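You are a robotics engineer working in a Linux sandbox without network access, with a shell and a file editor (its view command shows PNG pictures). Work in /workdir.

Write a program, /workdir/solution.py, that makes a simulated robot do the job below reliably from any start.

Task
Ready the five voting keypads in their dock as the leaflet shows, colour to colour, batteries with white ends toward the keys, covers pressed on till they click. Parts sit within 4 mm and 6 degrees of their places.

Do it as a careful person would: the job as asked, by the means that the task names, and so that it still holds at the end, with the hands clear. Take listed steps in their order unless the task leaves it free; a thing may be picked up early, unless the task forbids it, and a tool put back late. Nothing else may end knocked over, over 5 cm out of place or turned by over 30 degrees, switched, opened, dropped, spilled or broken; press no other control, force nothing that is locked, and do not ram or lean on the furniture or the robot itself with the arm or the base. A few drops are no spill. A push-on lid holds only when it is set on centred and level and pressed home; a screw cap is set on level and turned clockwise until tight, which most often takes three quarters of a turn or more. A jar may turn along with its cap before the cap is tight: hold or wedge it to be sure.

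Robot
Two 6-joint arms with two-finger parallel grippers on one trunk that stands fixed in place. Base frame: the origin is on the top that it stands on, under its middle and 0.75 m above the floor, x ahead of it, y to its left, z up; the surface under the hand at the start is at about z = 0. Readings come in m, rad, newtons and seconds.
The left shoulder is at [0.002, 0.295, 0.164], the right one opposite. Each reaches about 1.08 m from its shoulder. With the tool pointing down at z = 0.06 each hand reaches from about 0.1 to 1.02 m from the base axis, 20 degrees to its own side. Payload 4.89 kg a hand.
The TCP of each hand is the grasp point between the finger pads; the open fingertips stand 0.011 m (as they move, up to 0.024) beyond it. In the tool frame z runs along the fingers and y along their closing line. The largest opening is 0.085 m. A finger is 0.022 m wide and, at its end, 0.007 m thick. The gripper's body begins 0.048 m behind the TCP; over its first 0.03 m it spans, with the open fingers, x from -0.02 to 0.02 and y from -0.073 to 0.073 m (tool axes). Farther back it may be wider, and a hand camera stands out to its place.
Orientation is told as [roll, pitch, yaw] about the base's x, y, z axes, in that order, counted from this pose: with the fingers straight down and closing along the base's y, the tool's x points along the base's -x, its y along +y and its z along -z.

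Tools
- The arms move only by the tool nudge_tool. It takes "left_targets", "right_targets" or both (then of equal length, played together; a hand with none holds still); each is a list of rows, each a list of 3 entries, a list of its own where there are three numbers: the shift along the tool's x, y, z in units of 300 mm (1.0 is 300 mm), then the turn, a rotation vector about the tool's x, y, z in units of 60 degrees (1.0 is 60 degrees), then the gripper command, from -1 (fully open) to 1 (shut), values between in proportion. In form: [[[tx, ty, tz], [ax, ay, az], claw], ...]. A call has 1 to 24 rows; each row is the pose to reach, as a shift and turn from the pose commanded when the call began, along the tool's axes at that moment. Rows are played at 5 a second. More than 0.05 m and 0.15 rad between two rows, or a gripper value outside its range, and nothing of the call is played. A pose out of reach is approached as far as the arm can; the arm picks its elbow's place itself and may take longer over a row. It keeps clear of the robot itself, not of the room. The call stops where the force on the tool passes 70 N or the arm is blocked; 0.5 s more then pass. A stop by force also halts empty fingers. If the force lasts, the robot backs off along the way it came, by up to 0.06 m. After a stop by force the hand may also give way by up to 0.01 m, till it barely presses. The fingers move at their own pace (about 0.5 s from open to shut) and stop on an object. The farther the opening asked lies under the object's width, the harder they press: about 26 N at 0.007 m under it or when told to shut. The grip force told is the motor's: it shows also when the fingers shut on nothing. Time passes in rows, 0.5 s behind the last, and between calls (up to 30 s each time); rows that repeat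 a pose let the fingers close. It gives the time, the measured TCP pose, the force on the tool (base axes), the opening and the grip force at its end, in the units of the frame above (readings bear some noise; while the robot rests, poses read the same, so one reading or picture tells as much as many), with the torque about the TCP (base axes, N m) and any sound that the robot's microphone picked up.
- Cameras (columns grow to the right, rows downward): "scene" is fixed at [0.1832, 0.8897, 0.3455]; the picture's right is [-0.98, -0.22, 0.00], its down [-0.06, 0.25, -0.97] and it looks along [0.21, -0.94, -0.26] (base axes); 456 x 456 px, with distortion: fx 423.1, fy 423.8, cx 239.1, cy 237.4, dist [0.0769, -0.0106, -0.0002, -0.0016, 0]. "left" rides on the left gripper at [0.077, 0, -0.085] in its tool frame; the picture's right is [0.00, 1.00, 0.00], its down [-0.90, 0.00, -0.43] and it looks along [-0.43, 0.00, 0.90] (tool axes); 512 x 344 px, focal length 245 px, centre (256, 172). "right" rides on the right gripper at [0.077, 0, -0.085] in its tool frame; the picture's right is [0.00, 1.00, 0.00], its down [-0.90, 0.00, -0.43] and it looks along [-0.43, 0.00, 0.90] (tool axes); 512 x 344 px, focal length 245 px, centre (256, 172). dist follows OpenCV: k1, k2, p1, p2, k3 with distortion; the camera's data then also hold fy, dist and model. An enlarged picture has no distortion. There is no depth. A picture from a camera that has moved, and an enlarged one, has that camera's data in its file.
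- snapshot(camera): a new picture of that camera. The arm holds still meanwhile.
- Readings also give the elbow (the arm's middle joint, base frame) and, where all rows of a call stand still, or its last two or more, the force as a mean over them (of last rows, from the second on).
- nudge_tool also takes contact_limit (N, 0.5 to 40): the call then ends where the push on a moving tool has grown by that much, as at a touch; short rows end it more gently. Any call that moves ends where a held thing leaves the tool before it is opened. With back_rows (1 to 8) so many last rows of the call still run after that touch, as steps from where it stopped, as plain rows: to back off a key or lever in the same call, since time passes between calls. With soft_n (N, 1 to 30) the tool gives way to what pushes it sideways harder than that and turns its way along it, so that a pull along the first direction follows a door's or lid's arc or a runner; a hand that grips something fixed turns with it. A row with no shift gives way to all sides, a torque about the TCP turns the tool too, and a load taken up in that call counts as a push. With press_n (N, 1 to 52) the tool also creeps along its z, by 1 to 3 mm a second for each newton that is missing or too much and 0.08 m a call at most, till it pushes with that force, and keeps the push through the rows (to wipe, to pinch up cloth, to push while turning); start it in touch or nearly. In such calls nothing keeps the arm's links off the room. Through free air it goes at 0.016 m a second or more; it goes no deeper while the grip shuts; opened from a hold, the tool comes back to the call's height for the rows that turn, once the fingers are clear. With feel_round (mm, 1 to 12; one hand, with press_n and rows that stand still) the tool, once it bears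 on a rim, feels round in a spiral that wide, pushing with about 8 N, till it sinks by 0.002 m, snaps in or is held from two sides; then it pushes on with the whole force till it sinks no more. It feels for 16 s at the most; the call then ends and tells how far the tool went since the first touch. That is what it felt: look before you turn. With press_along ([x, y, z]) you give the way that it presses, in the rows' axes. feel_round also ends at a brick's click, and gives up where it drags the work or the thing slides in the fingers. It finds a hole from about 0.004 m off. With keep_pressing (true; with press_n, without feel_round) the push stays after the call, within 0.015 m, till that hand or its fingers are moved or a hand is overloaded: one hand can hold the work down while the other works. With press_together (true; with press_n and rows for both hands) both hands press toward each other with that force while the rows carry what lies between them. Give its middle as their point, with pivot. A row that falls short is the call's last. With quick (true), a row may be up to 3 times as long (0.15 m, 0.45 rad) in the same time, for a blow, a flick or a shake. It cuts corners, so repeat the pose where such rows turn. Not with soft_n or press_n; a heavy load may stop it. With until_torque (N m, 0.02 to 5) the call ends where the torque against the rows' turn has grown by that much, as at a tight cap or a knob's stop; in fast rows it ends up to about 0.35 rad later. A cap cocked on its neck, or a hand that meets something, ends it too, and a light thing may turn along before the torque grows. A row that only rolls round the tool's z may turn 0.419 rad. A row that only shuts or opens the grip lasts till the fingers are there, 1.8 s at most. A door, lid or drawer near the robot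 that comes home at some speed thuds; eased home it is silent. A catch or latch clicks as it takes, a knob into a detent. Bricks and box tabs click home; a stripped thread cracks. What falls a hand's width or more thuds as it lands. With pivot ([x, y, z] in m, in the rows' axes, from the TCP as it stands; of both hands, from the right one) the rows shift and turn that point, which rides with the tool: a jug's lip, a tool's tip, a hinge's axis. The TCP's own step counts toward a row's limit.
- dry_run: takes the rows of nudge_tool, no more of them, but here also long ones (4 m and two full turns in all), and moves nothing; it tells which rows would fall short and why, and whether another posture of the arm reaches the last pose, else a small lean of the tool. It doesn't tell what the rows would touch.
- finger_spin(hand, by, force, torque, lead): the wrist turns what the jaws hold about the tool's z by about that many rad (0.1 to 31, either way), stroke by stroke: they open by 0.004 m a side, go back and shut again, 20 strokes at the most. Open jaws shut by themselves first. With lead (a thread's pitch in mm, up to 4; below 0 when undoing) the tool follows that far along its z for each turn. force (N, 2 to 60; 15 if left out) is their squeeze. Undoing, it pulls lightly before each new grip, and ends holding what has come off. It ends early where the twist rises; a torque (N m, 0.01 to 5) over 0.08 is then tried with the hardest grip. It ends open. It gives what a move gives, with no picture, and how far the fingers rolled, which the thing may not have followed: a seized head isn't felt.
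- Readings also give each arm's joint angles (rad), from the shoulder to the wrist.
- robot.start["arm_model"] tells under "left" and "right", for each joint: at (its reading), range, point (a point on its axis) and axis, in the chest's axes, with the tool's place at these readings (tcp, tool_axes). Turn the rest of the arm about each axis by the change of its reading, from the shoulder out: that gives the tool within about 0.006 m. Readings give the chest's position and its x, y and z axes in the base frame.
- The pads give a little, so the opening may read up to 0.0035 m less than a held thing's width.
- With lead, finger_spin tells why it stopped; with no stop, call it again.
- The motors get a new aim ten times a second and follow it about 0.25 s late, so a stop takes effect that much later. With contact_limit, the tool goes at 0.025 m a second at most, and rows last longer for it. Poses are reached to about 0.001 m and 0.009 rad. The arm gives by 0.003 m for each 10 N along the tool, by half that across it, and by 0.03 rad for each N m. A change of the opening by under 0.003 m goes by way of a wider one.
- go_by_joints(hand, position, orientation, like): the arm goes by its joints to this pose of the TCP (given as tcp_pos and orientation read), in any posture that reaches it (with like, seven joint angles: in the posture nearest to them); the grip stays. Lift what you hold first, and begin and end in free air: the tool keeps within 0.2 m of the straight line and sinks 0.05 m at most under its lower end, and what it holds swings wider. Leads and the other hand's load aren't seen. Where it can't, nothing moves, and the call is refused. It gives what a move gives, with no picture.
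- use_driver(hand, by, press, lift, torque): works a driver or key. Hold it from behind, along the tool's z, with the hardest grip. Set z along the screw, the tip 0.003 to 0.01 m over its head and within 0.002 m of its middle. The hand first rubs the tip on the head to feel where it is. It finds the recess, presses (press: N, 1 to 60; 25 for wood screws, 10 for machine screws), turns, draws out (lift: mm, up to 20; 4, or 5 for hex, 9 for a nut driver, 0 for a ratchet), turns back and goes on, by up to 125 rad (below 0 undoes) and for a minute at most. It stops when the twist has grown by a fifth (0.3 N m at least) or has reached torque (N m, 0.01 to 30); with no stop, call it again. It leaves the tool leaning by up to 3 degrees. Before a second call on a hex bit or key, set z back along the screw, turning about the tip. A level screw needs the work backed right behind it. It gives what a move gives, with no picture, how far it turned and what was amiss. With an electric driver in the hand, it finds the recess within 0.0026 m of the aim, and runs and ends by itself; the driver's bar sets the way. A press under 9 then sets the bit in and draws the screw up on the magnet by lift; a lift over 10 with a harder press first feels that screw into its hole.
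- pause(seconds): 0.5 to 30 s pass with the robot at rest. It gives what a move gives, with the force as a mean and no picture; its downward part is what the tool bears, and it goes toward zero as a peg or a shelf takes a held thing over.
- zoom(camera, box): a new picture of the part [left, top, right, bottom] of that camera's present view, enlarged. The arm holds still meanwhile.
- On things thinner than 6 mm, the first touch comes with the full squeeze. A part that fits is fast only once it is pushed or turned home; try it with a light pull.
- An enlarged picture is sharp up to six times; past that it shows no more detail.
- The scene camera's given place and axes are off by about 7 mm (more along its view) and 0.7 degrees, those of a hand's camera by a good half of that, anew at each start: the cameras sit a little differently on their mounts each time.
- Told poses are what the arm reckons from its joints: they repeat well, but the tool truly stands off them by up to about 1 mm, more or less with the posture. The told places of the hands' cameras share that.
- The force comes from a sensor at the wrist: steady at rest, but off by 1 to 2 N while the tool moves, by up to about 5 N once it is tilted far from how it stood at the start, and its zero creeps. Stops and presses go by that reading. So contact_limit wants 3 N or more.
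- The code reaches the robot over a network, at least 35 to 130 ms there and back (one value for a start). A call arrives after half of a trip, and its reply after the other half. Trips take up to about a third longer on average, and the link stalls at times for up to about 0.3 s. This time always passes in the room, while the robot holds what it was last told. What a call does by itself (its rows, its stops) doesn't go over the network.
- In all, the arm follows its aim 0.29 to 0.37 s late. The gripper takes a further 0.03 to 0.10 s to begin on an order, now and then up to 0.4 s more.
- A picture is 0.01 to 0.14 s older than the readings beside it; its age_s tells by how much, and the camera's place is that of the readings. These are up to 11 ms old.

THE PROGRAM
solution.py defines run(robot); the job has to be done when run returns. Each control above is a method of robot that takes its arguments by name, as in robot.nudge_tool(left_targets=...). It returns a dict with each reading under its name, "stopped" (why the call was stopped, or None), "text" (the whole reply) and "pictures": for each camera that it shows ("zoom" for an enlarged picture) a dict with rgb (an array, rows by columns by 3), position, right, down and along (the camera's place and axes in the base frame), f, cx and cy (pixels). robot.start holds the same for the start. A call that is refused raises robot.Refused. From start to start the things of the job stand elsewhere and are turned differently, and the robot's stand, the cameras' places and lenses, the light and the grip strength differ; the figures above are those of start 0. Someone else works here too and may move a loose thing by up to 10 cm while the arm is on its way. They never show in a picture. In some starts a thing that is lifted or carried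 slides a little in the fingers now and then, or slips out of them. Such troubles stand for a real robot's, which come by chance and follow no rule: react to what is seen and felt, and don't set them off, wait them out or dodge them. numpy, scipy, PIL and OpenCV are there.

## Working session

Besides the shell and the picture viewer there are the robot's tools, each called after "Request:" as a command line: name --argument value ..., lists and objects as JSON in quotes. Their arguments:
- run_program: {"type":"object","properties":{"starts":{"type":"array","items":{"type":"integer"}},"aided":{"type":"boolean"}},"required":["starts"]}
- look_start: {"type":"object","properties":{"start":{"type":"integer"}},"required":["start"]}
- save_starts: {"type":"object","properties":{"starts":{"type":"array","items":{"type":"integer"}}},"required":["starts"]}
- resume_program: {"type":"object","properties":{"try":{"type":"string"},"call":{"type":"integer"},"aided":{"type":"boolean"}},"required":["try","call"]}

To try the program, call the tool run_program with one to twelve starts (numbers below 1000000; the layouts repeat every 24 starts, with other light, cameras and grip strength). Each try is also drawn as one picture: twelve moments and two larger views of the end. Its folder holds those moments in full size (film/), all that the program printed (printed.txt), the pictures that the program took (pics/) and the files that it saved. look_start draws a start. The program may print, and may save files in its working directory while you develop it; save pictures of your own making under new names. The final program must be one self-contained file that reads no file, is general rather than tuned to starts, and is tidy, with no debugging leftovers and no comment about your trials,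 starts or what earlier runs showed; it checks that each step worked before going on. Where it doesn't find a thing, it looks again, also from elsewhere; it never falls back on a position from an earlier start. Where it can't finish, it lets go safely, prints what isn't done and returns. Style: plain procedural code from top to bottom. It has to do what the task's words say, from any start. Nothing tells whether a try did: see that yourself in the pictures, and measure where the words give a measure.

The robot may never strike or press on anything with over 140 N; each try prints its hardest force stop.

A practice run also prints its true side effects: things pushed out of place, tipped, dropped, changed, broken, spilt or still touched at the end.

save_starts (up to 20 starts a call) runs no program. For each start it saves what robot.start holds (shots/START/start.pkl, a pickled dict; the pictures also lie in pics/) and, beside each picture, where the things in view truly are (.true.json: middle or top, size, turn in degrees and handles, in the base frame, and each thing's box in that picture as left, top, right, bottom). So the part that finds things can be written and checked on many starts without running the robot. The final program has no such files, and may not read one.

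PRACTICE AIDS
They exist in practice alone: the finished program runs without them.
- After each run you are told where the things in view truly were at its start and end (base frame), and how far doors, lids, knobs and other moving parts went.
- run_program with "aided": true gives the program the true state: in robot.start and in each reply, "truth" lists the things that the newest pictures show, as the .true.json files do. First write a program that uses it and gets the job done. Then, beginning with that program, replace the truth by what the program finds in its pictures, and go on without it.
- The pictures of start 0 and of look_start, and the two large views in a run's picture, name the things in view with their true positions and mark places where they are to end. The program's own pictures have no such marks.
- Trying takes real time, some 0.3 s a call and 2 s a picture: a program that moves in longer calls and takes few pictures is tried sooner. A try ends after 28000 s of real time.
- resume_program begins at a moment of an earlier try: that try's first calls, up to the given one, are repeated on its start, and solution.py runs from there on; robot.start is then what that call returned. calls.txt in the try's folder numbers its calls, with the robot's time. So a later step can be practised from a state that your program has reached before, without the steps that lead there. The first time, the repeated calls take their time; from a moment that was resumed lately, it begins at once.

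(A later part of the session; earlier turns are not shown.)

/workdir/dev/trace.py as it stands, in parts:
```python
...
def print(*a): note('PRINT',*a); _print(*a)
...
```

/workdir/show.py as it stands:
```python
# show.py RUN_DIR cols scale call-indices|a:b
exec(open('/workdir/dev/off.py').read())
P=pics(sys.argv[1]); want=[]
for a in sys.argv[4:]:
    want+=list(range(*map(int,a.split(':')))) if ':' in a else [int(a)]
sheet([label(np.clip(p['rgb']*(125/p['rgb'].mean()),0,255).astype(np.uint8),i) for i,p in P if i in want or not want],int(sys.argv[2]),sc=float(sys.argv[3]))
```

```bash
cd /workdir && cat > dev/ends.py <<'EOF'
import sys, glob, os
from PIL import Image, ImageDraw
runs = sys.argv[2:]
n = int(sys.argv[1])
W, H = 400, 270
sheet = Image.new("RGB", (W * n * 2, H * ((len(runs) + 1) // 2)))
for i, r in enumerate(runs):
    pics = sorted(glob.glob(r + "/pics/*.png"), key=lambda p: int(os.path.basename(p).split("_")[0]))[-n:]
    for j, p in enumerate(pics):
        im = Image.open(p).convert("RGB"); im.thumbnail((W, H))
        ImageDraw.Draw(im).text((3, 3), r[-8:] + " " + os.path.basename(p), fill=(255, 255, 0))
        sheet.paste(im, (W * (j + n * (i % 2)), H * (i // 2)))
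sheet.save("tmp/ends.png")
EOF
python3 dev/ends.py 2 runs/034_start2{17,18,19,20,21,22,23,24,25,26,27,28}; ls runs/034_start228/pics | wc -l; sed -n '/^def inspect/,$p' solution.py | head -150
```

```text
206
```

View /workdir/tmp/ends.png

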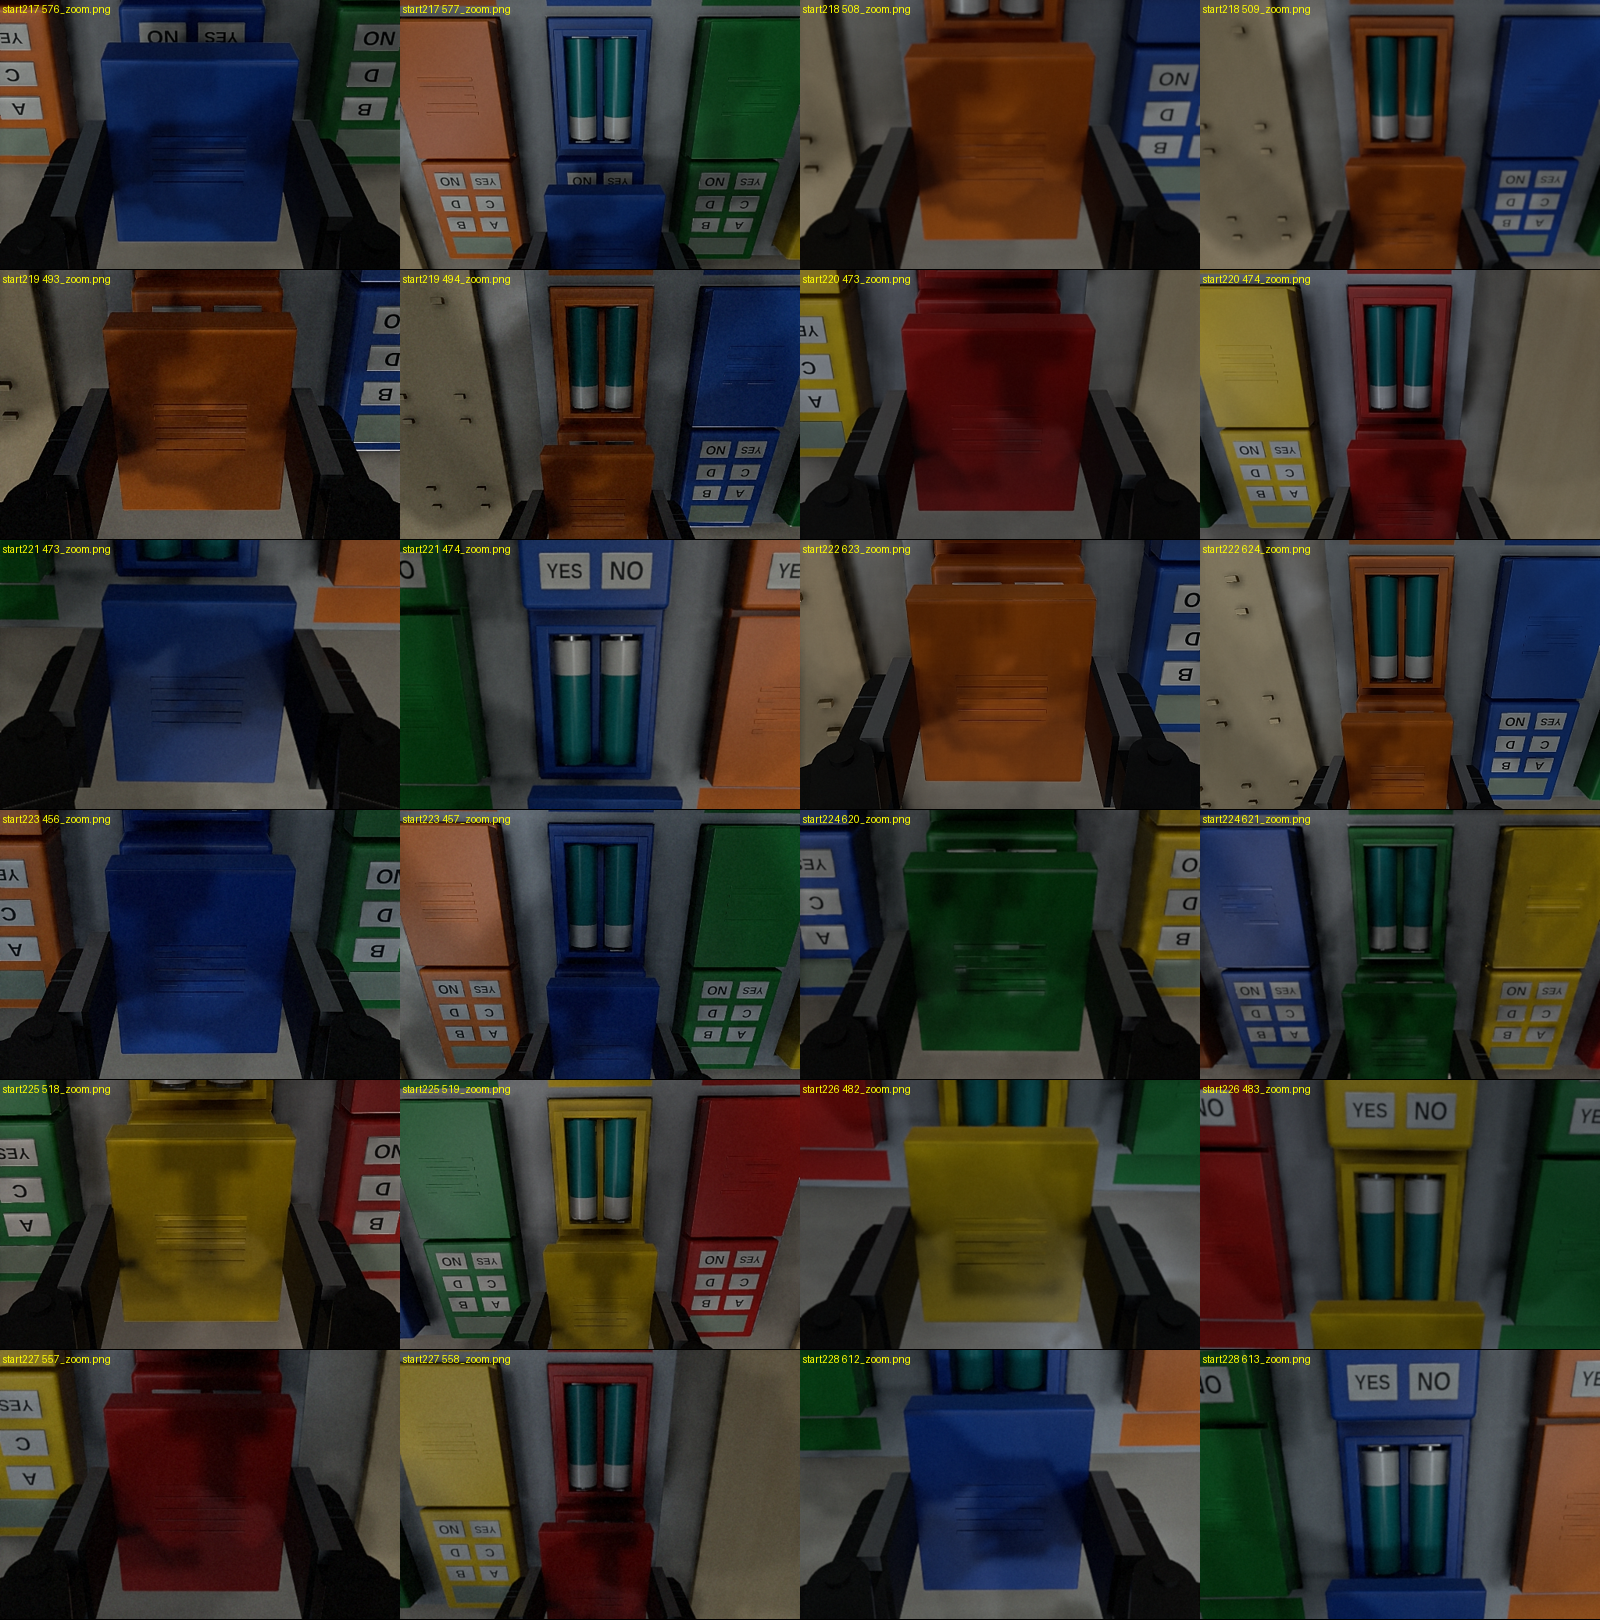

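```bash
cd /workdir && cat src/g_place.py src/z_run.py; tail -22 runs/034_start228/calls.txt | cut -c1-200
```

```text
# ---------------------------------------------------------------- setting in

ENTRY = {"keypad": 10 * MM, "cover": 4.2 * MM, "battery": 4 * MM}  # how far a part sinks from its first touch
HOME_TOP = {"cover": 25.8 * MM, "battery": 18.2 * MM}  # over the keypad's underside


def bay_seat(colour):
    return next(seat for seat in world.seats if seat.kind == "keypad" and seat.colour == colour)


def bay_pose(colour):
    return world.dock @ frame((BAY_X, BAY_Y[colour], BAY_FLOOR))


def seat_pose(seat):
    """Where a part is to end: in the bay of a colour, or on the keypad in that bay."""
    if seat.kind == "keypad":
        return bay_pose(seat.colour)
    height = SHOULDER_Z if seat.kind == "cover" else WELL_FLOOR
    return bay_seat(seat.colour).thing.pose @ frame((WELL_X, seat.side * SLOT_Y, height))


def release_pose(seat, in_hand):
    """The tool pose at which a part is let go. A battery drops in, as the fingers stay above the rim."""
    tool = seat_pose(seat) @ np.linalg.inv(in_hand)
    if seat.kind == "battery":
        tips = carry(tool, hand_shape(2 * BATTERY_R)[:, :3])
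        tool = raised(tool, BAY_FLOOR + NECK_Z + 1.2 * MM - tips[:, 2].min())
    return tool


def lookout_for(arm, seat, tool):
    """A pose, turned like tool, from which the seat shows past the thing in the hand."""
    bay = bay_pose(seat.colour)
    if seat.kind != "keypad":
        return overlook(arm, carry(bay, (WELL_X + 8 * MM, 0, NECK_Z)), 0.145, tool)
    from_tags = tool[:3, 0] @ bay[:3, 0] < 0
    return overlook(arm, carry(bay, (TAG_X - BAY_X + 0.055 * from_tags, 0, 0.01)), 0.162, tool)


def can_set(arm, seat, grip):
    tool = release_pose(seat, grip.in_hand)
    return fits(arm, tool) and fits(arm, lookout_for(arm, seat, tool))


def fit_near(view, kind, colour, guess, slack):
    """Fit a thing that should lie at guess, seeking more widely if it does not."""
    pose, quality = fit_pose([view], kind, colour, guess, slack, 2.5 * MM)
    if quality < 0.7:
        wide = fit_pose([view], kind, colour, guess, np.multiply(slack, (2, 2, 1, 1, 1, 3)), 7 * MM)
        return max((pose, quality), wide, key=lambda fit: fit[1])
    return pose, quality


def see_dock(arm, colour):
    """Measure the dock anew round one bay."""
    view = look(arm, carry(bay_pose(colour), box_corners(-0.095, 0, 0.115, 0.01, 0.01)))
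    for thing in world.things:
        if thing.seated and thing.kind == "keypad":
            hide(view, carry(thing.pose, box_corners(-0.069, 0.071, 0.028, 0.009, SHOULDER_Z)))
            hide(view, carry(thing.pose, box_corners(-0.003, 0.071, 0.028, 0.009, 0.028)))
    pose, quality = fit_near(view, "empty dock", None, world.dock, (3 * MM, 3 * MM, 0.7 * MM, 0.002, 0.002, 0.01))
    if quality < 0.5:
        raise Setback("the dock is not where it was")
    move_dock(pose)


def see_keypad(arm, colour):
    """Measure a keypad in its bay anew. One that twice fails to show there counts as not seated."""
    seat = bay_seat(colour)
    view = look(arm, around("keypad", seat.thing.pose, 8 * MM))
    guess = level(*seat.thing.pose[:2, 3], bay_pose(colour)[2, 3], yaw_of(seat.thing.pose))
    pose, quality = fit_near(view, "keypad", colour, guess, (2 * MM, 2 * MM, 0.7 * MM, 0.003, 0.003, 0.02))
    seat.doubts = seat.doubts + 1 if quality < 0.5 else 0
    if seat.doubts > 1:
        for other in world.seats:
            if other.colour == colour:
                forget(other.thing)
                other.thing, other.doubts = None, 0
    if quality < 0.5:
        raise Setback(f"the {colour} keypad is not where it was")
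    drift = (pose - bay_pose(colour))[:2, 3]
    if np.linalg.norm(drift) > 2.5 * MM:
        move_dock(frame((*drift, 0)) @ world.dock)
    seat.thing.pose = pose


def lower_in(arm, seat):
    """Line the held part up with its seat and lower it; returns whether it went all the way in."""
    see_load(arm)
    (see_dock if seat.kind == "keypad" else see_keypad)(arm, seat.colour)
    goal = release_pose(seat, arm.load.in_hand)
    brink = raised(goal, ENTRY[seat.kind] + 2.5 * MM)
    follow(arm, line(arm.aim, raised(goal, 0.028), 0.03) + line(raised(goal, 0.028), brink))
    correct(arm, brink, 0.7 * MM)

    def short():
        check_hold(arm)
        return tool_pose(arm)[2, 3] - goal[2, 3]

    arm.snapped = False
    feel_way(arm, raised(goal, 0 if seat.kind == "battery" else -4 * MM), 5)
    if seat.kind == "battery":
        if short() < 1.8 * MM:
            correct(arm, goal, 0.7 * MM)
        return arm.snapped or short() < 1.8 * MM
    if short() < -3 * MM:
        raise Setback(f"nothing holds the {name_of(arm.load.thing)} up in its seat")
    for radius in (1.5 * MM, 2.5 * MM):
        if short() > 3 * MM and not arm.snapped:
            wiggle(arm, radius)
    if seat.kind == "cover" and (arm.snapped or short() < 3.5 * MM):
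        press(arm, 16)
    return short() < 3 * MM or arm.snapped and seat.kind == "cover"


def pusher_pose(seat, flip):
    """The tool pose at which the shut fingertips rest on a battery or cover that is home."""
    keypad = bay_seat(seat.colour).thing.pose
    x, y, _ = carry(keypad, (WELL_X, 0.8 * seat.side * SLOT_Y, 0))
    return frame((x, y, BAY_FLOOR + HOME_TOP[seat.kind] + tip_length(SHUT))) @ pointing_down(yaw_of(keypad) + flip)


def push_home(arm, goal):
    """Press a part home with the shut fingertips, from above it; returns whether it sits."""
    arm.opening = SHUT
    straight(arm, raised(goal, 0.017))
    if feel_way(arm, raised(goal, -1 * MM), 3) > 0.017:
        return False
    press(arm, 14)
    return abs(tool_pose(arm)[2, 3] - goal[2, 3]) < (2.7 * MM if arm.snapped else 1.5 * MM)


def occupy(seat, thing):
    forget(thing)
    thing.pose, thing.seated, seat.thing = seat_pose(seat), True, thing
    world.things.append(thing)


def set_in(arm, seat):
    """Bring the held part to its seat and make it fast there."""
    world.spot, seat.pressed = seat_pose(seat)[:3, 3], False
    for _ in range(3):
        goal = release_pose(seat, arm.load.in_hand)
        if not approach(arm, lookout_for(arm, seat, goal), goal):
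            return set_aside(arm, seat)
        if lower_in(arm, seat):
            break
        rise(arm, CARRYING_HEIGHT)
    else:
        raise Setback(f"the {name_of(arm.load.thing)} does not go in")
    thing, fast = let_go(arm), True
    if seat.kind == "battery" or seat.kind == "cover" and not arm.snapped:
        rise(arm, 0.044)
        fast = push_home(arm, pusher_pose(seat, np.pi * (arm.aim[:3, 0] @ world.dock[:3, 0] > 0)))
    rise(arm, 0.07)
    if not fast:
        raise Setback(f"the {name_of(thing)} did not click in")
    occupy(seat, thing)


def lies_in(thing, seat):
    """Whether a part has come to lie in a seat, though maybe not pressed home."""
    half_x, half_y, half_z = SIZE[thing.kind] / 2
    marks = box_corners(-half_x, half_x, half_y, half_z, half_z)
    room = {"keypad": (3, 3, 3), "cover": (3, 3, 7), "battery": (4, 4, 10)}[thing.kind]
    return any((abs(carry(np.linalg.inv(seat_pose(seat)) @ thing.pose @ level(0, 0, 0, flip), marks) - marks)
                < np.array(room) * MM).all() for flip in ((0, np.pi) if thing.kind == "cover" else (0,)))


def settle(seat, thing):
    """Make a part fast in the seat that it lies in already."""
    world.spot, seat.pressed = thing.pose[:3, 3], True
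    if seat.kind == "keypad":
        return occupy(seat, thing)
    for arm, goal in product(free_arms(), [pusher_pose(seat, flip) for flip in (0, np.pi)]):
        if fits(arm, goal):
            take_turn(arm)
            arm.opening, arm.snapped = SHUT, False
            if approach(arm, raised(goal, 0.045), goal):
                forget(thing)
                fast = push_home(arm, goal)
                rise(arm, 0.07)
                if not fast:
                    raise Setback(f"the {name_of(thing)} did not click in")
                return occupy(seat, thing)


def slide_out(battery):
    """Push a battery from between two keypads, where it cannot be gripped, toward the tags.

    The hand straddles the nearer keypad, so that one finger runs along the gap.
    Returns False if the battery does not lie so, or if no hand gets there.
    """
    x, y, z = carry(np.linalg.inv(world.dock), battery.pose[:3, 3])
    if not (-0.063 < x < 0.085 and abs(WALL_Y - y).min() < 8 * MM and z < SIZE["dock"][2] + 4 * MM):
        return False
    middle, opening = min(BAY_Y.values(), key=lambda bay: abs(bay - y)), SIZE["keypad"][1] + 12 * MM
    for arm, flip in product(free_arms(), (0, np.pi)):
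        start, end = (world.dock @ frame((along, middle, SIZE["dock"][2] + 4 * MM + tip_length(opening)))
                      @ pointing_down(flip) for along in (x + 0.042, -0.033))
        if fits(arm, start) and fits(arm, end):
            take_turn(arm)
            arm.opening, world.spot = opening, battery.pose[:3, 3]
            if approach(arm, raised(start, 0.04), start, end):
                world.balked.append((arm, start))
                forget(battery)
                if feel_way(arm, start, 4) < 2.5 * MM:
                    feel_way(arm, end, 6)
                return True
    return False


# ---------------------------------------------------------------- the job

STEPS = (("keypad", 0), ("battery", 1), ("battery", -1), ("cover", 0))  # as in the leaflet: part and slot
TRIES = 9  # for each seat


def make_seat(kind, colour, side):
    return SimpleNamespace(kind=kind, colour=colour, side=side, shade="teal" if kind == "battery" else colour,
                           thing=None, tries=0, doubts=0, pressed=False)


def open_seats():
    """The empty seats under which all is in place, in the order of the leaflet."""
    under = {"keypad": (), "battery": ("keypad",), "cover": ("keypad", "battery")}
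    return [seat for seat in world.seats if seat.thing is None and seat.tries < TRIES and all(
        other.thing for other in world.seats if other.colour == seat.colour and other.kind in under[seat.kind])]


def pairings(seats):
    """Each of these seats with each loose part that belongs in it."""
    return [(seat, thing) for seat, thing in product(seats, world.things)
            if (thing.kind, thing.colour) == (seat.kind, seat.shade) and not thing.seated]


def next_plan(seats, most):
    """The easiest move toward filling one of these seats, or None. What lies on the dock goes first."""
    pairs = pairings(seats)
    for chosen, limit in (([pair for pair in pairs if on_dock(pair[1])], most), (pairs, 8), (pairs, most)):
        best = None
        for seat, thing in chosen:
            best = best_plan(thing, thing.pose, seat, best.cost if best else limit) or best
        if best:
            return best
    return None


def clearing_plan(seats):
    """A move that takes away a neighbour which keeps the fingers from a part, or None."""
    for (seat, thing), other in product(pairings(seats), world.things):
        near = other is not thing and not other.seated and np.linalg.norm((other.pose - thing.pose)[:2, 3]) < 0.14
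        if near and best_plan(thing, thing.pose, seat, without=other) and (plan := best_plan(other, other.pose, None)):
            return plan
    return None


def advance():
    """Make the next move of the job."""
    seats = open_seats()
    for seat, thing in pairings(seats):
        if not seat.pressed and lies_in(thing, seat):
            return settle(seat, thing)
    if any(slide_out(thing) for thing in world.things if thing.kind == "battery" and thing.fallen):
        return recover()
    due = seats[:1] if seats[0].kind == "battery" else [seat for seat in seats if seat.kind == seats[0].kind]
    plan = next_plan(due, TIGHT) or clearing_plan(due) or next_plan(due, np.inf)
    if plan is None:
        shift = (0, -0.12, 0.12)[due[0].tries // 3]
        for seat in due:
            seat.tries += 3
        world.balked = []
        for _, thing in pairings(due):
            forget(thing)
        survey(shift)
    elif pick(plan):
        (plan.seat or due[0]).tries += 1
        (set_in if plan.direct else set_aside)(plan.arm, plan.seat)


def recover():
    """Get the working hand up and free, and see what now lies where."""
    arm = world.busy
    rise(arm, 0.07)
    for spot in (world.spot, world.dock[:3, 3]):
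        view = look_at(np.r_[spot[:2], 0], 0.42, 0.2)
        if view:
            review([view])
        if arm.load:
            set_aside(arm)
        if view:
            hunt([view])
        if not missing():
            break


def clear_hands():
    """Put down what is still held, and lift the working hand well clear."""
    arm = world.busy
    with suppress(Setback):
        if arm.load:
            set_aside(arm)
    with suppress(Setback):
        if arm.load:
            feel_way(arm, raised(arm.aim, -arm.aim[2, 3]), 4)
            let_go(arm)
        rise(arm, 0.15)


def run(robot):
    world.robot, world.reply = robot, robot.start
    world.arms = [make_arm("left", 1), make_arm("right", -1)]
    world.boards, world.things, world.balked = [], [], []
    world.busy, world.dock, world.spot = world.arms[0], None, None
    world.grips = {kind: grips(kind) for kind in HOLDS}
    world.seats = [make_seat(kind, colour, side) for kind, side in STEPS for colour in COLOURS]
    step, patience = learn_table, 30
    for _ in range(300):
        try:
            step()
            step = advance
        except Setback as setback:
            print(f"Setback: {setback}.")
            step = learn_table if world.spot is None else recover
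            patience -= 10 if step is learn_table else 1
        if patience <= 0 or not open_seats():
            break
    clear_hands()
    undone = [f"{seat.kind} for the {seat.colour} bay" for seat in world.seats if seat.thing is None]
    print("Not done: " + ", ".join(undone) + "." if undone else "All five keypads are ready in their dock.")
551 826.5 s dry_run
552 828.8 s nudge_tool
553 828.9 s dry_run
554 832.3 s nudge_tool
555 832.4 s zoom
556 834.0 s nudge_tool
557 836.0 s nudge_tool
558 837.3 s nudge_tool
559 837.4 s dry_run
560 838.5 s nudge_tool
561 838.7 s dry_run
562 842.0 s nudge_tool
563 842.1 s zoom
564 842.2 s zoom
565 844.1 s nudge_tool
566 845.7 s nudge_tool
567 848.0 s nudge_tool
568 849.8 s nudge_tool
569 849.9 s dry_run
570 851.1 s nudge_tool
571 851.1 s dry_run
572 852.5 s nudge_tool
```

```bash
cd /workdir && python3 - <<'EOF'
from PIL import Image, ImageDraw
import glob
sheet = Image.new("RGB", (400*4, 400*3))
for i, s in enumerate(range(217, 229)):
    p = sorted(glob.glob(f"runs/034_start{s}/film/*.png"))[-1]
    im = Image.open(p).convert("RGB"); print(s, im.size); im.thumbnail((400, 400))
    ImageDraw.Draw(im).text((3, 3), str(s), fill=(255, 255, 0))
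    sheet.paste(im, (400*(i%4), 400*(i//4)))
sheet.save("tmp/ends.png")
EOF
```

```text
217 (640, 400)
218 (640, 400)
219 (640, 400)
220 (640, 400)
221 (640, 400)
222 (640, 400)
223 (640, 400)
224 (640, 400)
225 (640, 400)
226 (640, 400)
227 (640, 400)
228 (640, 400)
```

View /workdir/tmp/ends.png

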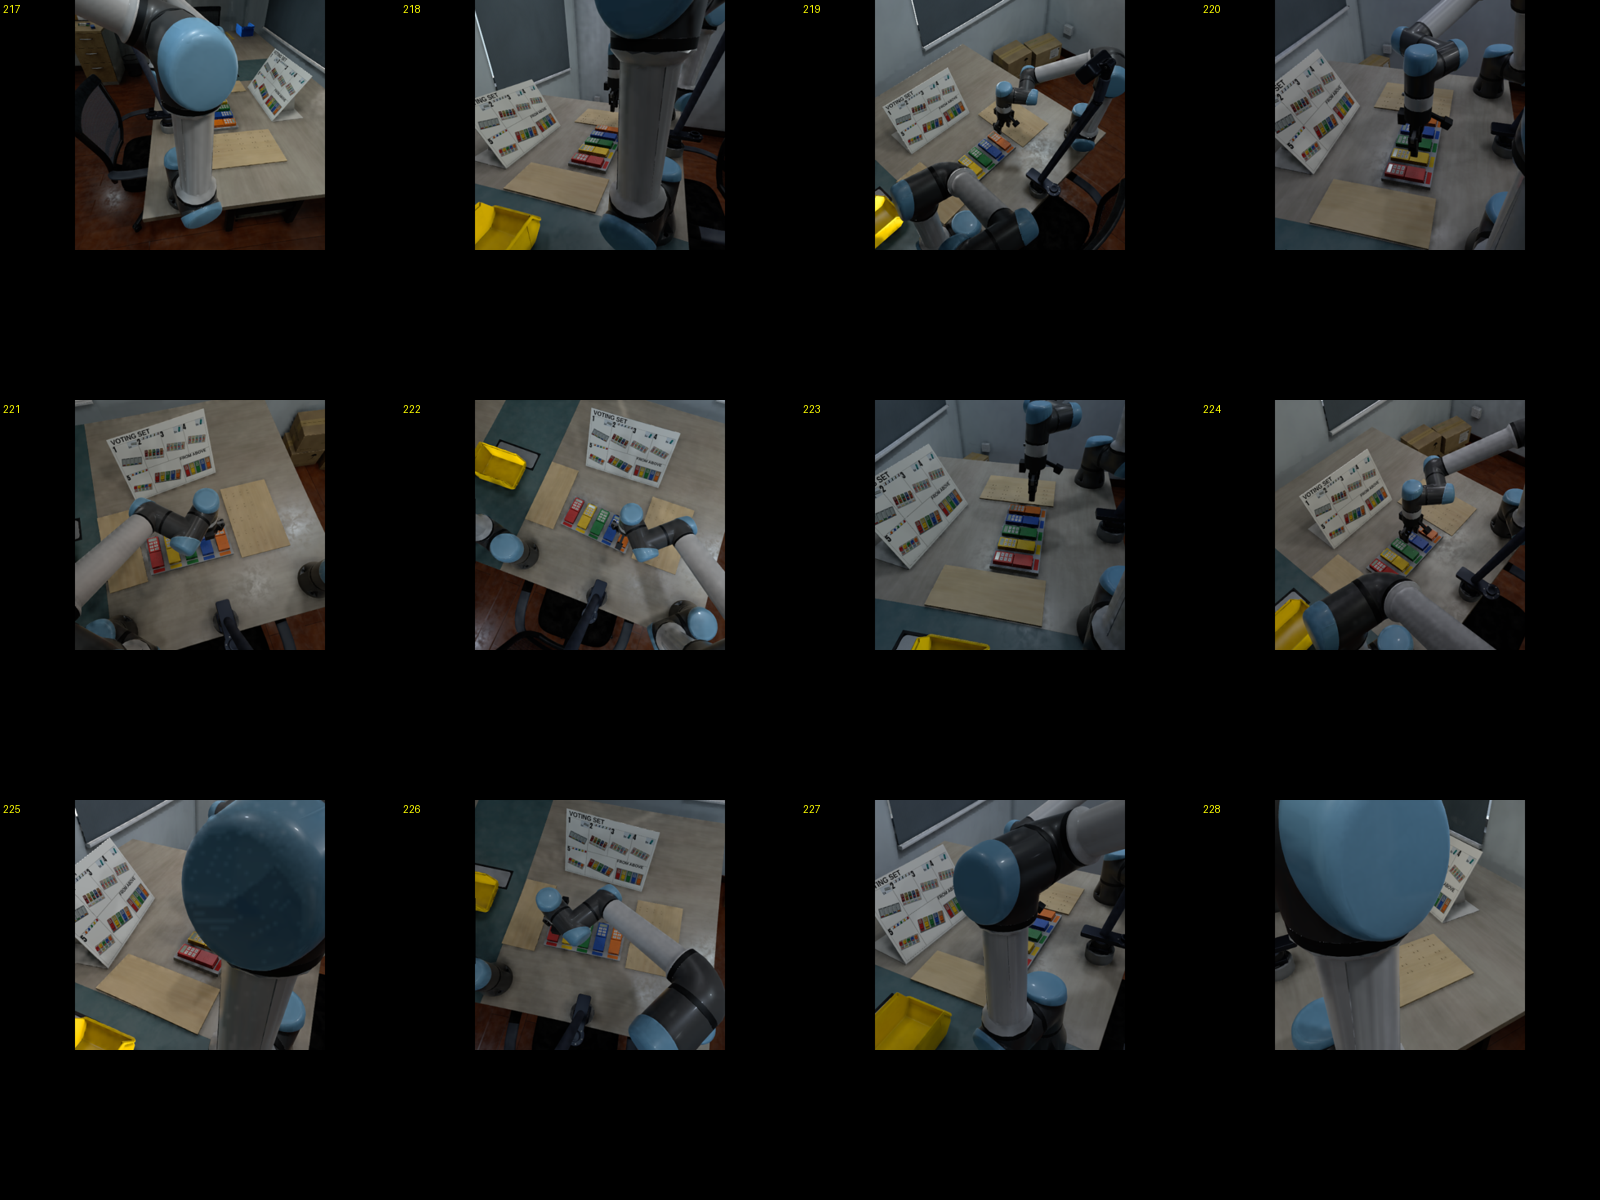

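```bash
cd /workdir && cp solution.py tmp/final_tested.py && cmp solution.py runs/034_start228/solution.py && cat > solution.py <<'EOF'
import numpy as np
def run(robot):
    r = robot.pause(seconds=0.5)
    hand = min(("left", "right"), key=lambda h: np.linalg.norm(np.array(r[h + "_tcp_pos"][:2]) - (0.3, 0.07)))
    rows = [[[0, 0, -0.1 * k], [0, 0, 0], -1] for k in range(1, 6)]
    r = robot.nudge_tool(**{hand + "_targets": rows})
    print(hand, r[hand + "_tcp_pos"], r[hand + "_orientation"])
    robot.snapshot(camera=hand)
EOF
for s in 217 219 221 226 228; do tail -1 runs/034_start$s/calls.txt; done
```

```text
537 782.5 s nudge_tool
452 778.5 s nudge_tool
437 715.5 s nudge_tool
447 712.7 s nudge_tool
572 852.5 s nudge_tool
```

Request:
resume_program --try "034_start228" --call 572

```text
start 228: the program ran to its end; ended at 855 s after 3 calls; force stops 0; side effects: none; picture: runs/035_start228/film.png
truly, at the start (base frame, m): keypad dock middle [0.29, 0.12, 0.009], turned -90.0 degrees; voting keypad middle [0.43, 0.415, 0.021], turned -90.0 degrees; voting keypad middle [0.146, 0.24, 0.013], turned 79.0 degrees; voting keypad middle [0.502, 0.415, 0.021], turned -90.0 degrees; voting keypad middle [0.465, 0.226, 0.013], turned 43.0 degrees; voting keypad middle [0.358, 0.415, 0.021], turned -90.0 degrees; battery middle [0.269, -0.166, 0.015], turned 176.0 degrees; battery middle [0.274, -0.243, 0.015], turned 92.0 degrees; battery cover middle [0.164, -0.164, 0.011], turned -103.0 degrees; battery middle [0.342, -0.441, 0.007], turned -143.0 degrees; battery middle [0.417, -0.082, 0.012], turned 87.0 degrees; battery cover middle [0.597, -0.125, 0.005], turned 172.0 degrees; battery middle [0.463, 0.007, 0.007], turned -112.0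 degrees; battery middle [0.137, 0.085, 0.007], turned 93.0 degrees; battery cover middle [0.391, -0.257, 0.013], turned 36.0 degrees; battery middle [0.612, -0.305, 0.007], turned -135.0 degrees
truly, at the end (base frame, m): keypad dock middle [0.29, 0.12, 0.009], turned -90.0 degrees; voting keypad middle [0.298, 0.268, 0.021], turned 0.0 degrees; voting keypad middle [0.297, 0.195, 0.021], turned 0.0 degrees; voting keypad middle [0.298, 0.121, 0.021], turned 0.0 degrees; voting keypad middle [0.298, 0.046, 0.021], turned 0.0 degrees; voting keypad middle [0.298, -0.027, 0.021], turned 0.0 degrees; battery cover middle [0.264, 0.269, 0.029], turned 180.0 degrees; battery cover middle [0.263, 0.195, 0.029], turned 0.0 degrees; battery cover middle [0.264, 0.121, 0.029], turned 0.0 degrees; battery cover middle [0.264, 0.046, 0.029], turned 0.0 degrees; battery cover middle [0.264, -0.027, 0.029], turned 0.0 degrees; battery board middle [0.358, -0.21, 0.006], turned -90.0 degrees
left [0.2631, 0.0462, 0.3196] [-0.002, 0.002, 3.135]
```

Request:
resume_program --try "034_start217" --call 537

```text
start 217: the program ran to its end; ended at 785 s after 3 calls; force stops 0; side effects: none; picture: runs/036_start217/film.png
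truly, at the start (base frame, m): keypad dock middle [0.29, 0.12, 0.009], turned -90.0 degrees; voting keypad middle [0.435, 0.412, 0.021], turned -88.0 degrees; voting keypad middle [0.093, 0.243, 0.013], turned 5.0 degrees; voting keypad middle [0.507, 0.415, 0.021], turned -88.0 degrees; voting keypad middle [0.291, 0.408, 0.021], turned -88.0 degrees; voting keypad middle [0.439, 0.151, 0.013], turned -76.0 degrees; battery middle [0.155, -0.058, 0.007], turned -84.0 degrees; battery middle [0.388, -0.109, 0.015], turned 41.0 degrees; battery cover middle [0.275, -0.224, 0.013], turned -128.0 degrees; battery middle [0.555, -0.138, 0.011], turned 155.0 degrees; battery cover middle [0.503, -0.255, 0.013], turned -179.0 degrees; battery middle [0.249, -0.122, 0.015], turned -140.0 degrees; battery middle [0.451, -0.132, 0.015], turned -105.0 degrees; battery cover middle [0.327, -0.341, 0.011], turned 75.0 degrees; battery middle [0.323, -0.178, 0.015], turned -85.0 degrees; battery cover middle [0.193, -0.334, 0.01], turned 170.0 degrees
truly, at the end (base frame, m): keypad dock middle [0.29, 0.12, 0.009], turned -90.0 degrees; voting keypad middle [0.298, 0.267, 0.021], turned 0.0 degrees; voting keypad middle [0.298, 0.193, 0.021], turned 0.0 degrees; voting keypad middle [0.298, 0.12, 0.021], turned 0.0 degrees; voting keypad middle [0.298, 0.046, 0.021], turned 0.0 degrees; voting keypad middle [0.298, -0.028, 0.021], turned 0.0 degrees; battery cover middle [0.264, 0.267, 0.029], turned 180.0 degrees; battery cover middle [0.264, 0.193, 0.029], turned 180.0 degrees; battery cover middle [0.264, 0.12, 0.029], turned 0.0 degrees; battery cover middle [0.264, 0.046, 0.029], turned 0.0 degrees; battery cover middle [0.264, -0.028, 0.029], turned 0.0 degrees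; battery board middle [0.358, -0.21, 0.006], turned -90.0 degrees
left [0.2643, 0.0474, 0.319] [0.0, 0.005, 0.005]
```

Request:
resume_program --try "034_start219" --call 452

```text
start 219: the program ran to its end; ended at 782 s after 3 calls; force stops 0; side effects: none; picture: runs/037_start219/film.png
truly, at the start (base frame, m): keypad dock middle [0.34, 0.07, 0.009], turned -90.0 degrees; voting keypad middle [0.525, 0.097, 0.013], turned -126.0 degrees; voting keypad middle [0.145, 0.244, 0.013], turned 84.0 degrees; voting keypad middle [0.534, 0.301, 0.022], turned -82.0 degrees; voting keypad middle [0.319, 0.368, 0.021], turned -88.0 degrees; voting keypad middle [0.391, 0.371, 0.021], turned -88.0 degrees; battery middle [0.578, -0.117, 0.007], turned -155.0 degrees; battery cover middle [0.336, -0.334, 0.013], turned -90.0 degrees; battery middle [0.655, -0.177, 0.007], turned -170.0 degrees; battery middle [0.443, -0.181, 0.015], turned -157.0 degrees; battery cover middle [0.557, -0.188, 0.013], turned -108.0 degrees; battery middle [0.583, -0.039, 0.007], turned -161.0 degrees; battery middle [0.475, -0.28, 0.015], turned 101.0 degrees; battery cover middle [0.408, -0.334, 0.013], turned -90.0 degrees; battery middle [0.359, -0.21, 0.015], turned -1.0 degrees; battery middle [0.164, -0.292, 0.007], turned -132.0 degrees
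truly, at the end (base frame, m): keypad dock middle [0.34, 0.07, 0.009], turned -90.0 degrees; voting keypad middle [0.348, 0.218, 0.021], turned 0.0 degrees; voting keypad middle [0.348, 0.144, 0.021], turned 0.0 degrees; voting keypad middle [0.347, 0.07, 0.021], turned 0.0 degrees; voting keypad middle [0.348, -0.004, 0.021], turned 0.0 degrees; voting keypad middle [0.348, -0.077, 0.021], turned 0.0 degrees; battery middle [0.314, -0.068, 0.02], turned 0.0 degrees; battery cover middle [0.314, 0.218, 0.029], turned -180.0 degrees; battery middle [0.314, -0.087, 0.02], turned 0.0 degrees; battery middle [0.314, 0.134, 0.02], turned 0.0 degrees; battery cover middle [0.314, 0.144, 0.029], turned 180.0 degrees; battery middle [0.314, 0.006, 0.02], turned 0.0 degrees; battery cover middle [0.313, 0.07, 0.029], turned -180.0 degrees; battery cover middle [0.314, -0.004, 0.029], turned -180.0 degrees; battery middle [0.313, 0.08, 0.02], turned -1.0 degrees; battery cover middle [0.314, -0.077, 0.029], turned 0.0 degrees
right [0.3134, -0.0776, 0.3197] [0.0, -0.001, 0.002]
```

Request:
resume_program --try "034_start221" --call 437

```text
start 221: the program ran to its end; ended at 718 s after 3 calls; force stops 0; side effects: none; picture: runs/038_start221/film.png
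truly, at the start (base frame, m): keypad dock middle [0.34, 0.07, 0.009], turned -90.0 degrees; voting keypad middle [0.454, 0.369, 0.021], turned -84.0 degrees; voting keypad middle [0.635, 0.357, 0.018], turned -24.0 degrees; voting keypad middle [0.337, 0.358, 0.021], turned -88.0 degrees; voting keypad middle [0.173, 0.194, 0.013], turned -78.0 degrees; battery middle [0.532, -0.132, 0.007], turned -175.0 degrees; battery middle [0.652, -0.284, 0.007], turned -169.0 degrees; battery cover middle [0.403, -0.326, 0.013], turned -14.0 degrees; battery middle [0.319, -0.299, 0.015], turned 24.0 degrees; battery middle [0.524, 0.123, 0.007], turned -158.0 degrees; battery cover middle [0.315, -0.454, 0.005], turned -98.0 degrees; battery middle [0.492, -0.072, 0.007], turned 80.0 degrees; battery middle [0.39, -0.444, 0.007], turned 59.0 degrees; battery cover middle [0.153, -0.211, 0.005], turned -81.0 degrees; battery middle [0.216, 0.003, 0.007], turned -68.0 degrees; battery middle [0.641, -0.353, 0.007], turned 50.0 degrees
truly, at the end (base frame, m): keypad dock middle [0.34, 0.07, 0.009], turned -90.0 degrees; voting keypad middle [0.348, 0.218, 0.021], turned 0.0 degrees; voting keypad middle [0.348, 0.144, 0.021], turned 0.0 degrees; voting keypad middle [0.348, 0.07, 0.021], turned 0.0 degrees; voting keypad middle [0.348, -0.004, 0.021], turned 0.0 degrees; voting keypad middle [0.348, -0.078, 0.021], turned 0.0 degrees; battery cover middle [0.314, 0.218, 0.029], turned -180.0 degrees; battery cover middle [0.314, 0.144, 0.029], turned 180.0 degrees; battery cover middle [0.314, 0.07, 0.029], turned -180.0 degrees; battery cover middle [0.314, -0.004, 0.029], turned -180.0 degrees; battery cover middle [0.314, -0.078, 0.029], turned -180.0 degrees; battery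 board middle [0.408, -0.26, 0.006], turned -90.0 degrees
left [0.3244, -0.0042, 0.3195] [-0.003, 0.0, -3.138]
```

Request:
resume_program --try "034_start226" --call 447

```text
start 226: the program ran to its end; ended at 715 s after 3 calls; force stops 0; side effects: none; picture: runs/039_start226/film.png
truly, at the start (base frame, m): keypad dock middle [0.34, 0.07, 0.009], turned -90.0 degrees; voting keypad middle [0.584, 0.113, 0.013], turned 90.0 degrees; voting keypad middle [0.146, 0.211, 0.013], turned -126.0 degrees; voting keypad middle [0.481, 0.331, 0.021], turned -88.0 degrees; voting keypad middle [0.326, 0.368, 0.021], turned -92.0 degrees; voting keypad middle [0.398, 0.366, 0.021], turned -92.0 degrees; battery middle [0.169, -0.017, 0.007], turned 17.0 degrees; battery middle [0.266, -0.179, 0.016], turned -124.0 degrees; battery cover middle [0.171, -0.083, 0.005], turned 10.0 degrees; battery middle [0.498, -0.321, 0.015], turned 108.0 degrees; battery middle [0.586, -0.084, 0.007], turned 16.0 degrees; battery cover middle [0.549, -0.453, 0.005], turned 169.0 degrees; battery middle [0.652, -0.237, 0.007], turned -40.0 degrees; battery middle [0.166, 0.044, 0.007], turned 49.0 degrees; battery cover middle [0.273, -0.276, 0.013], turned 71.0 degrees; battery middle [0.274, -0.407, 0.007], turned 150.0 degrees
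truly, at the end (base frame, m): keypad dock middle [0.34, 0.07, 0.009], turned -90.0 degrees; voting keypad middle [0.348, 0.217, 0.021], turned 0.0 degrees; voting keypad middle [0.348, 0.145, 0.021], turned 0.0 degrees; voting keypad middle [0.347, 0.069, 0.021], turned 0.0 degrees; voting keypad middle [0.347, -0.004, 0.021], turned 0.0 degrees; voting keypad middle [0.348, -0.078, 0.021], turned 0.0 degrees; battery cover middle [0.314, 0.217, 0.029], turned 0.0 degrees; battery middle [0.313, 0.079, 0.02], turned 0.0 degrees; battery cover middle [0.314, 0.145, 0.029], turned 0.0 degrees; battery cover middle [0.313, 0.069, 0.029], turned 0.0 degrees; battery middle [0.314, -0.087, 0.02], turned 1.0 degrees; battery cover middle [0.313, -0.004, 0.029], turned 180.0 degrees; battery middle [0.314, -0.068, 0.02], turned 0.0 degrees; battery middle [0.314, 0.227, 0.02], turned 0.0 degrees; battery cover middle [0.314, -0.078, 0.029], turned -180.0 degrees; keypad board middle [0.398, 0.366, 0.004], turned -92.0 degrees
right [0.3118, 0.1439, 0.3194] [0.003, 0.0, -3.133]
```

```bash
cd /workdir && wc -l solution.py && cp tmp/final_tested.py solution.py && cmp solution.py runs/034_start228/solution.py && echo "restored: identical to the tested program" && python3 dev/ends.py 1 runs/035_start228 runs/036_start217 runs/037_start219 runs/038_start221 runs/039_start226; ls runs | tail -8; ls runs/035_start228/pics
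```

```text
8 solution.py
restored: identical to the tested program
034_start226
034_start227
034_start228
035_start228
036_start217
037_start219
038_start221
039_start226
625_left.json
625_left.png
```

View /workdir/tmp/ends.png

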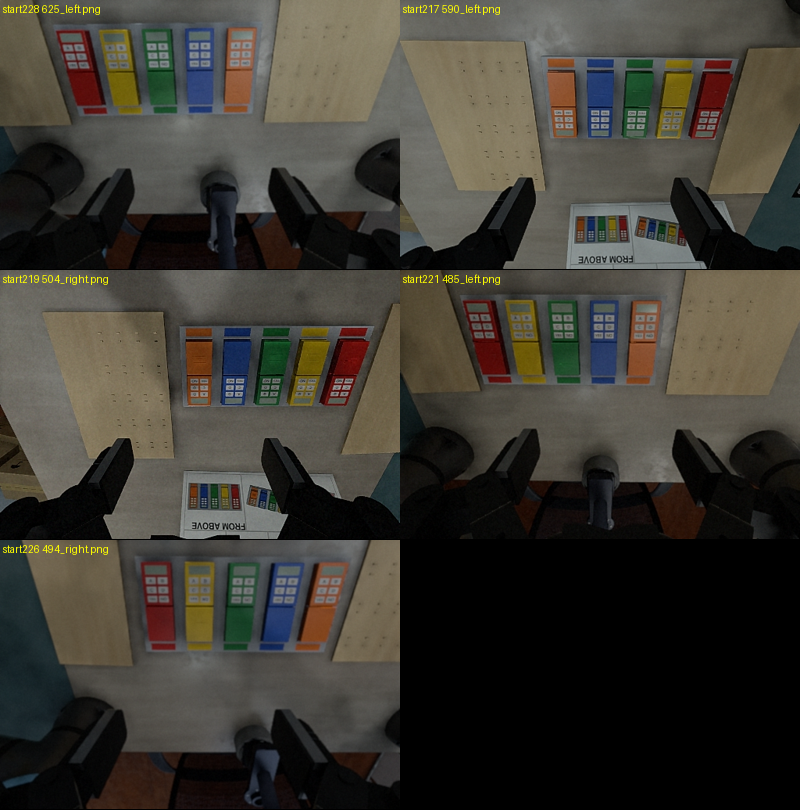

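```bash
cd /workdir && grep -n "not where it was" solution.py; cat dev/show.py; awk '{print $1,$2,$4}' runs/034_start222/calls.txt | sed -n 1,140p | tr '\n' ';' | cut -c1-3500; ls runs/034_start222/pics/*.png | head -70 | xargs -n1 basename | tr '\n' ' '
```

```text
1454:        raise Setback(f"the {name_of(thing)} is not where it was")
1606:        raise Setback("the dock is not where it was")
1623:        raise Setback(f"the {colour} keypad is not where it was")
1 2.1 nudge_tool;2 8.1 nudge_tool;3 10.8 nudge_tool;4 13.0 nudge_tool;5 16.0 nudge_tool;6 16.1 snapshot;7 17.9 nudge_tool;8 18.1 snapshot;9 21.1 nudge_tool;10 21.2 zoom;11 21.4 zoom;12 23.4 nudge_tool;13 23.5 zoom;14 23.6 zoom;15 25.7 nudge_tool;16 25.8 zoom;17 25.9 zoom;18 30.5 nudge_tool;19 30.6 zoom;20 34.6 nudge_tool;21 34.8 zoom;22 37.0 nudge_tool;23 37.1 snapshot;24 41.1 nudge_tool;25 41.3 zoom;26 41.5 dry_run;27 45.2 nudge_tool;28 45.4 zoom;29 47.4 nudge_tool;30 47.5 snapshot;31 50.1 dry_run;32 52.8 nudge_tool;33 58.0 nudge_tool;34 62.4 nudge_tool;35 68.1 nudge_tool;36 68.2 dry_run;37 73.0 nudge_tool;38 73.2 dry_run;39 76.9 nudge_tool;40 77.0 snapshot;41 79.0 nudge_tool;42 79.2 zoom;43 83.2 nudge_tool;44 83.3 zoom;45 87.3 nudge_tool;46 87.4 snapshot;47 89.6 nudge_tool;48 89.8 zoom;49 93.8 nudge_tool;50 93.9 zoom;51 100.4 nudge_tool;52 100.5 zoom;53 100.7 zoom;54 102.6 nudge_tool;55 102.8 zoom;56 102.9 zoom;57 104.9 nudge_tool;58 105.0 zoom;59 105.2 zoom;60 125.0 dry_run;61 128.7 nudge_tool;62 128.9 zoom;63 129.3 dry_run;64 133.8 nudge_tool;65 134.0 zoom;66 138.6 nudge_tool;67 138.7 zoom;68 140.7 nudge_tool;69 140.9 zoom;70 150.2 dry_run;71 154.7 nudge_tool;72 154.8 zoom;73 156.5 nudge_tool;74 158.8 nudge_tool;75 160.2 nudge_tool;76 160.3 dry_run;77 161.5 nudge_tool;78 161.7 dry_run;79 165.4 nudge_tool;80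 165.5 zoom;81 165.7 zoom;82 167.4 nudge_tool;83 168.5 nudge_tool;84 170.5 nudge_tool;85 171.9 nudge_tool;86 173.1 nudge_tool;87 176.9 nudge_tool;88 177.0 zoom;89 181.6 nudge_tool;90 181.8 zoom;91 185.6 nudge_tool;92 185.7 zoom;93 187.7 nudge_tool;94 187.8 zoom;95 200.2 nudge_tool;96 200.3 zoom;97 201.9 nudge_tool;98 204.3 nudge_tool;99 205.7 nudge_tool;100 206.8 nudge_tool;101 210.7 nudge_tool;102 210.8 zoom;103 211.0 zoom;104 212.7 nudge_tool;105 214.6 nudge_tool;106 216.0 nudge_tool;107 217.2 nudge_tool;108 221.0 nudge_tool;109 221.1 zoom;110 225.8 nudge_tool;111 226.0 zoom;112 229.2 nudge_tool;113 229.4 zoom;114 231.4 nudge_tool;115 231.5 zoom;116 243.8 nudge_tool;117 244.0 zoom;118 245.6 nudge_tool;119 248.0 nudge_tool;120 249.6 nudge_tool;121 250.7 nudge_tool;122 254.5 nudge_tool;123 254.6 zoom;124 254.8 zoom;125 256.5 nudge_tool;126 257.6 nudge_tool;127 259.0 nudge_tool;128 264.1 nudge_tool;129 265.9 nudge_tool;130 267.1 nudge_tool;131 270.9 nudge_tool;132 271.0 zoom;133 275.4 nudge_tool;134 275.5 zoom;135 278.8 nudge_tool;136 278.9 zoom;137 280.9 nudge_tool;138 281.0 zoom;139 292.8 nudge_tool;140 292.9 zoom;
000_left.png 000_right.png 000_scene.png 008_right.png 010_right.png 013_zoom.png 014_zoom.png 016_zoom.png 017_zoom.png 019_zoom.png 020_zoom.png 023_zoom.png 025_zoom.png 028_right.png 030_zoom.png 034_zoom.png 036_right.png 050_left.png 053_zoom.png 055_zoom.png 058_left.png 060_zoom.png 063_zoom.png 066_zoom.png 067_zoom.png 069_zoom.png 070_zoom.png 072_zoom.png 073_zoom.png 077_zoom.png 081_zoom.png 083_zoom.png 085_zoom.png 090_zoom.png 099_zoom.png 100_zoom.png 109_zoom.png 111_zoom.png 113_zoom.png 116_zoom.png 119_zoom.png 125_zoom.png 127_zoom.png 133_zoom.png 136_zoom.png 138_zoom.png 140_zoom.png 143_zoom.png 149_zoom.png 150_zoom.png 159_zoom.png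 162_zoom.png 164_zoom.png 166_zoom.png 169_zoom.png 175_zoom.png 176_zoom.png 190_zoom.png 220_zoom.png 224_zoom.png 227_zoom.png 230_zoom.png 246_zoom.png 254_zoom.png 260_zoom.png 263_zoom.png 267_zoom.png 275_zoom.png 276_zoom.png 283_zoom.png cat: dev/show.py: No such file or directory
```

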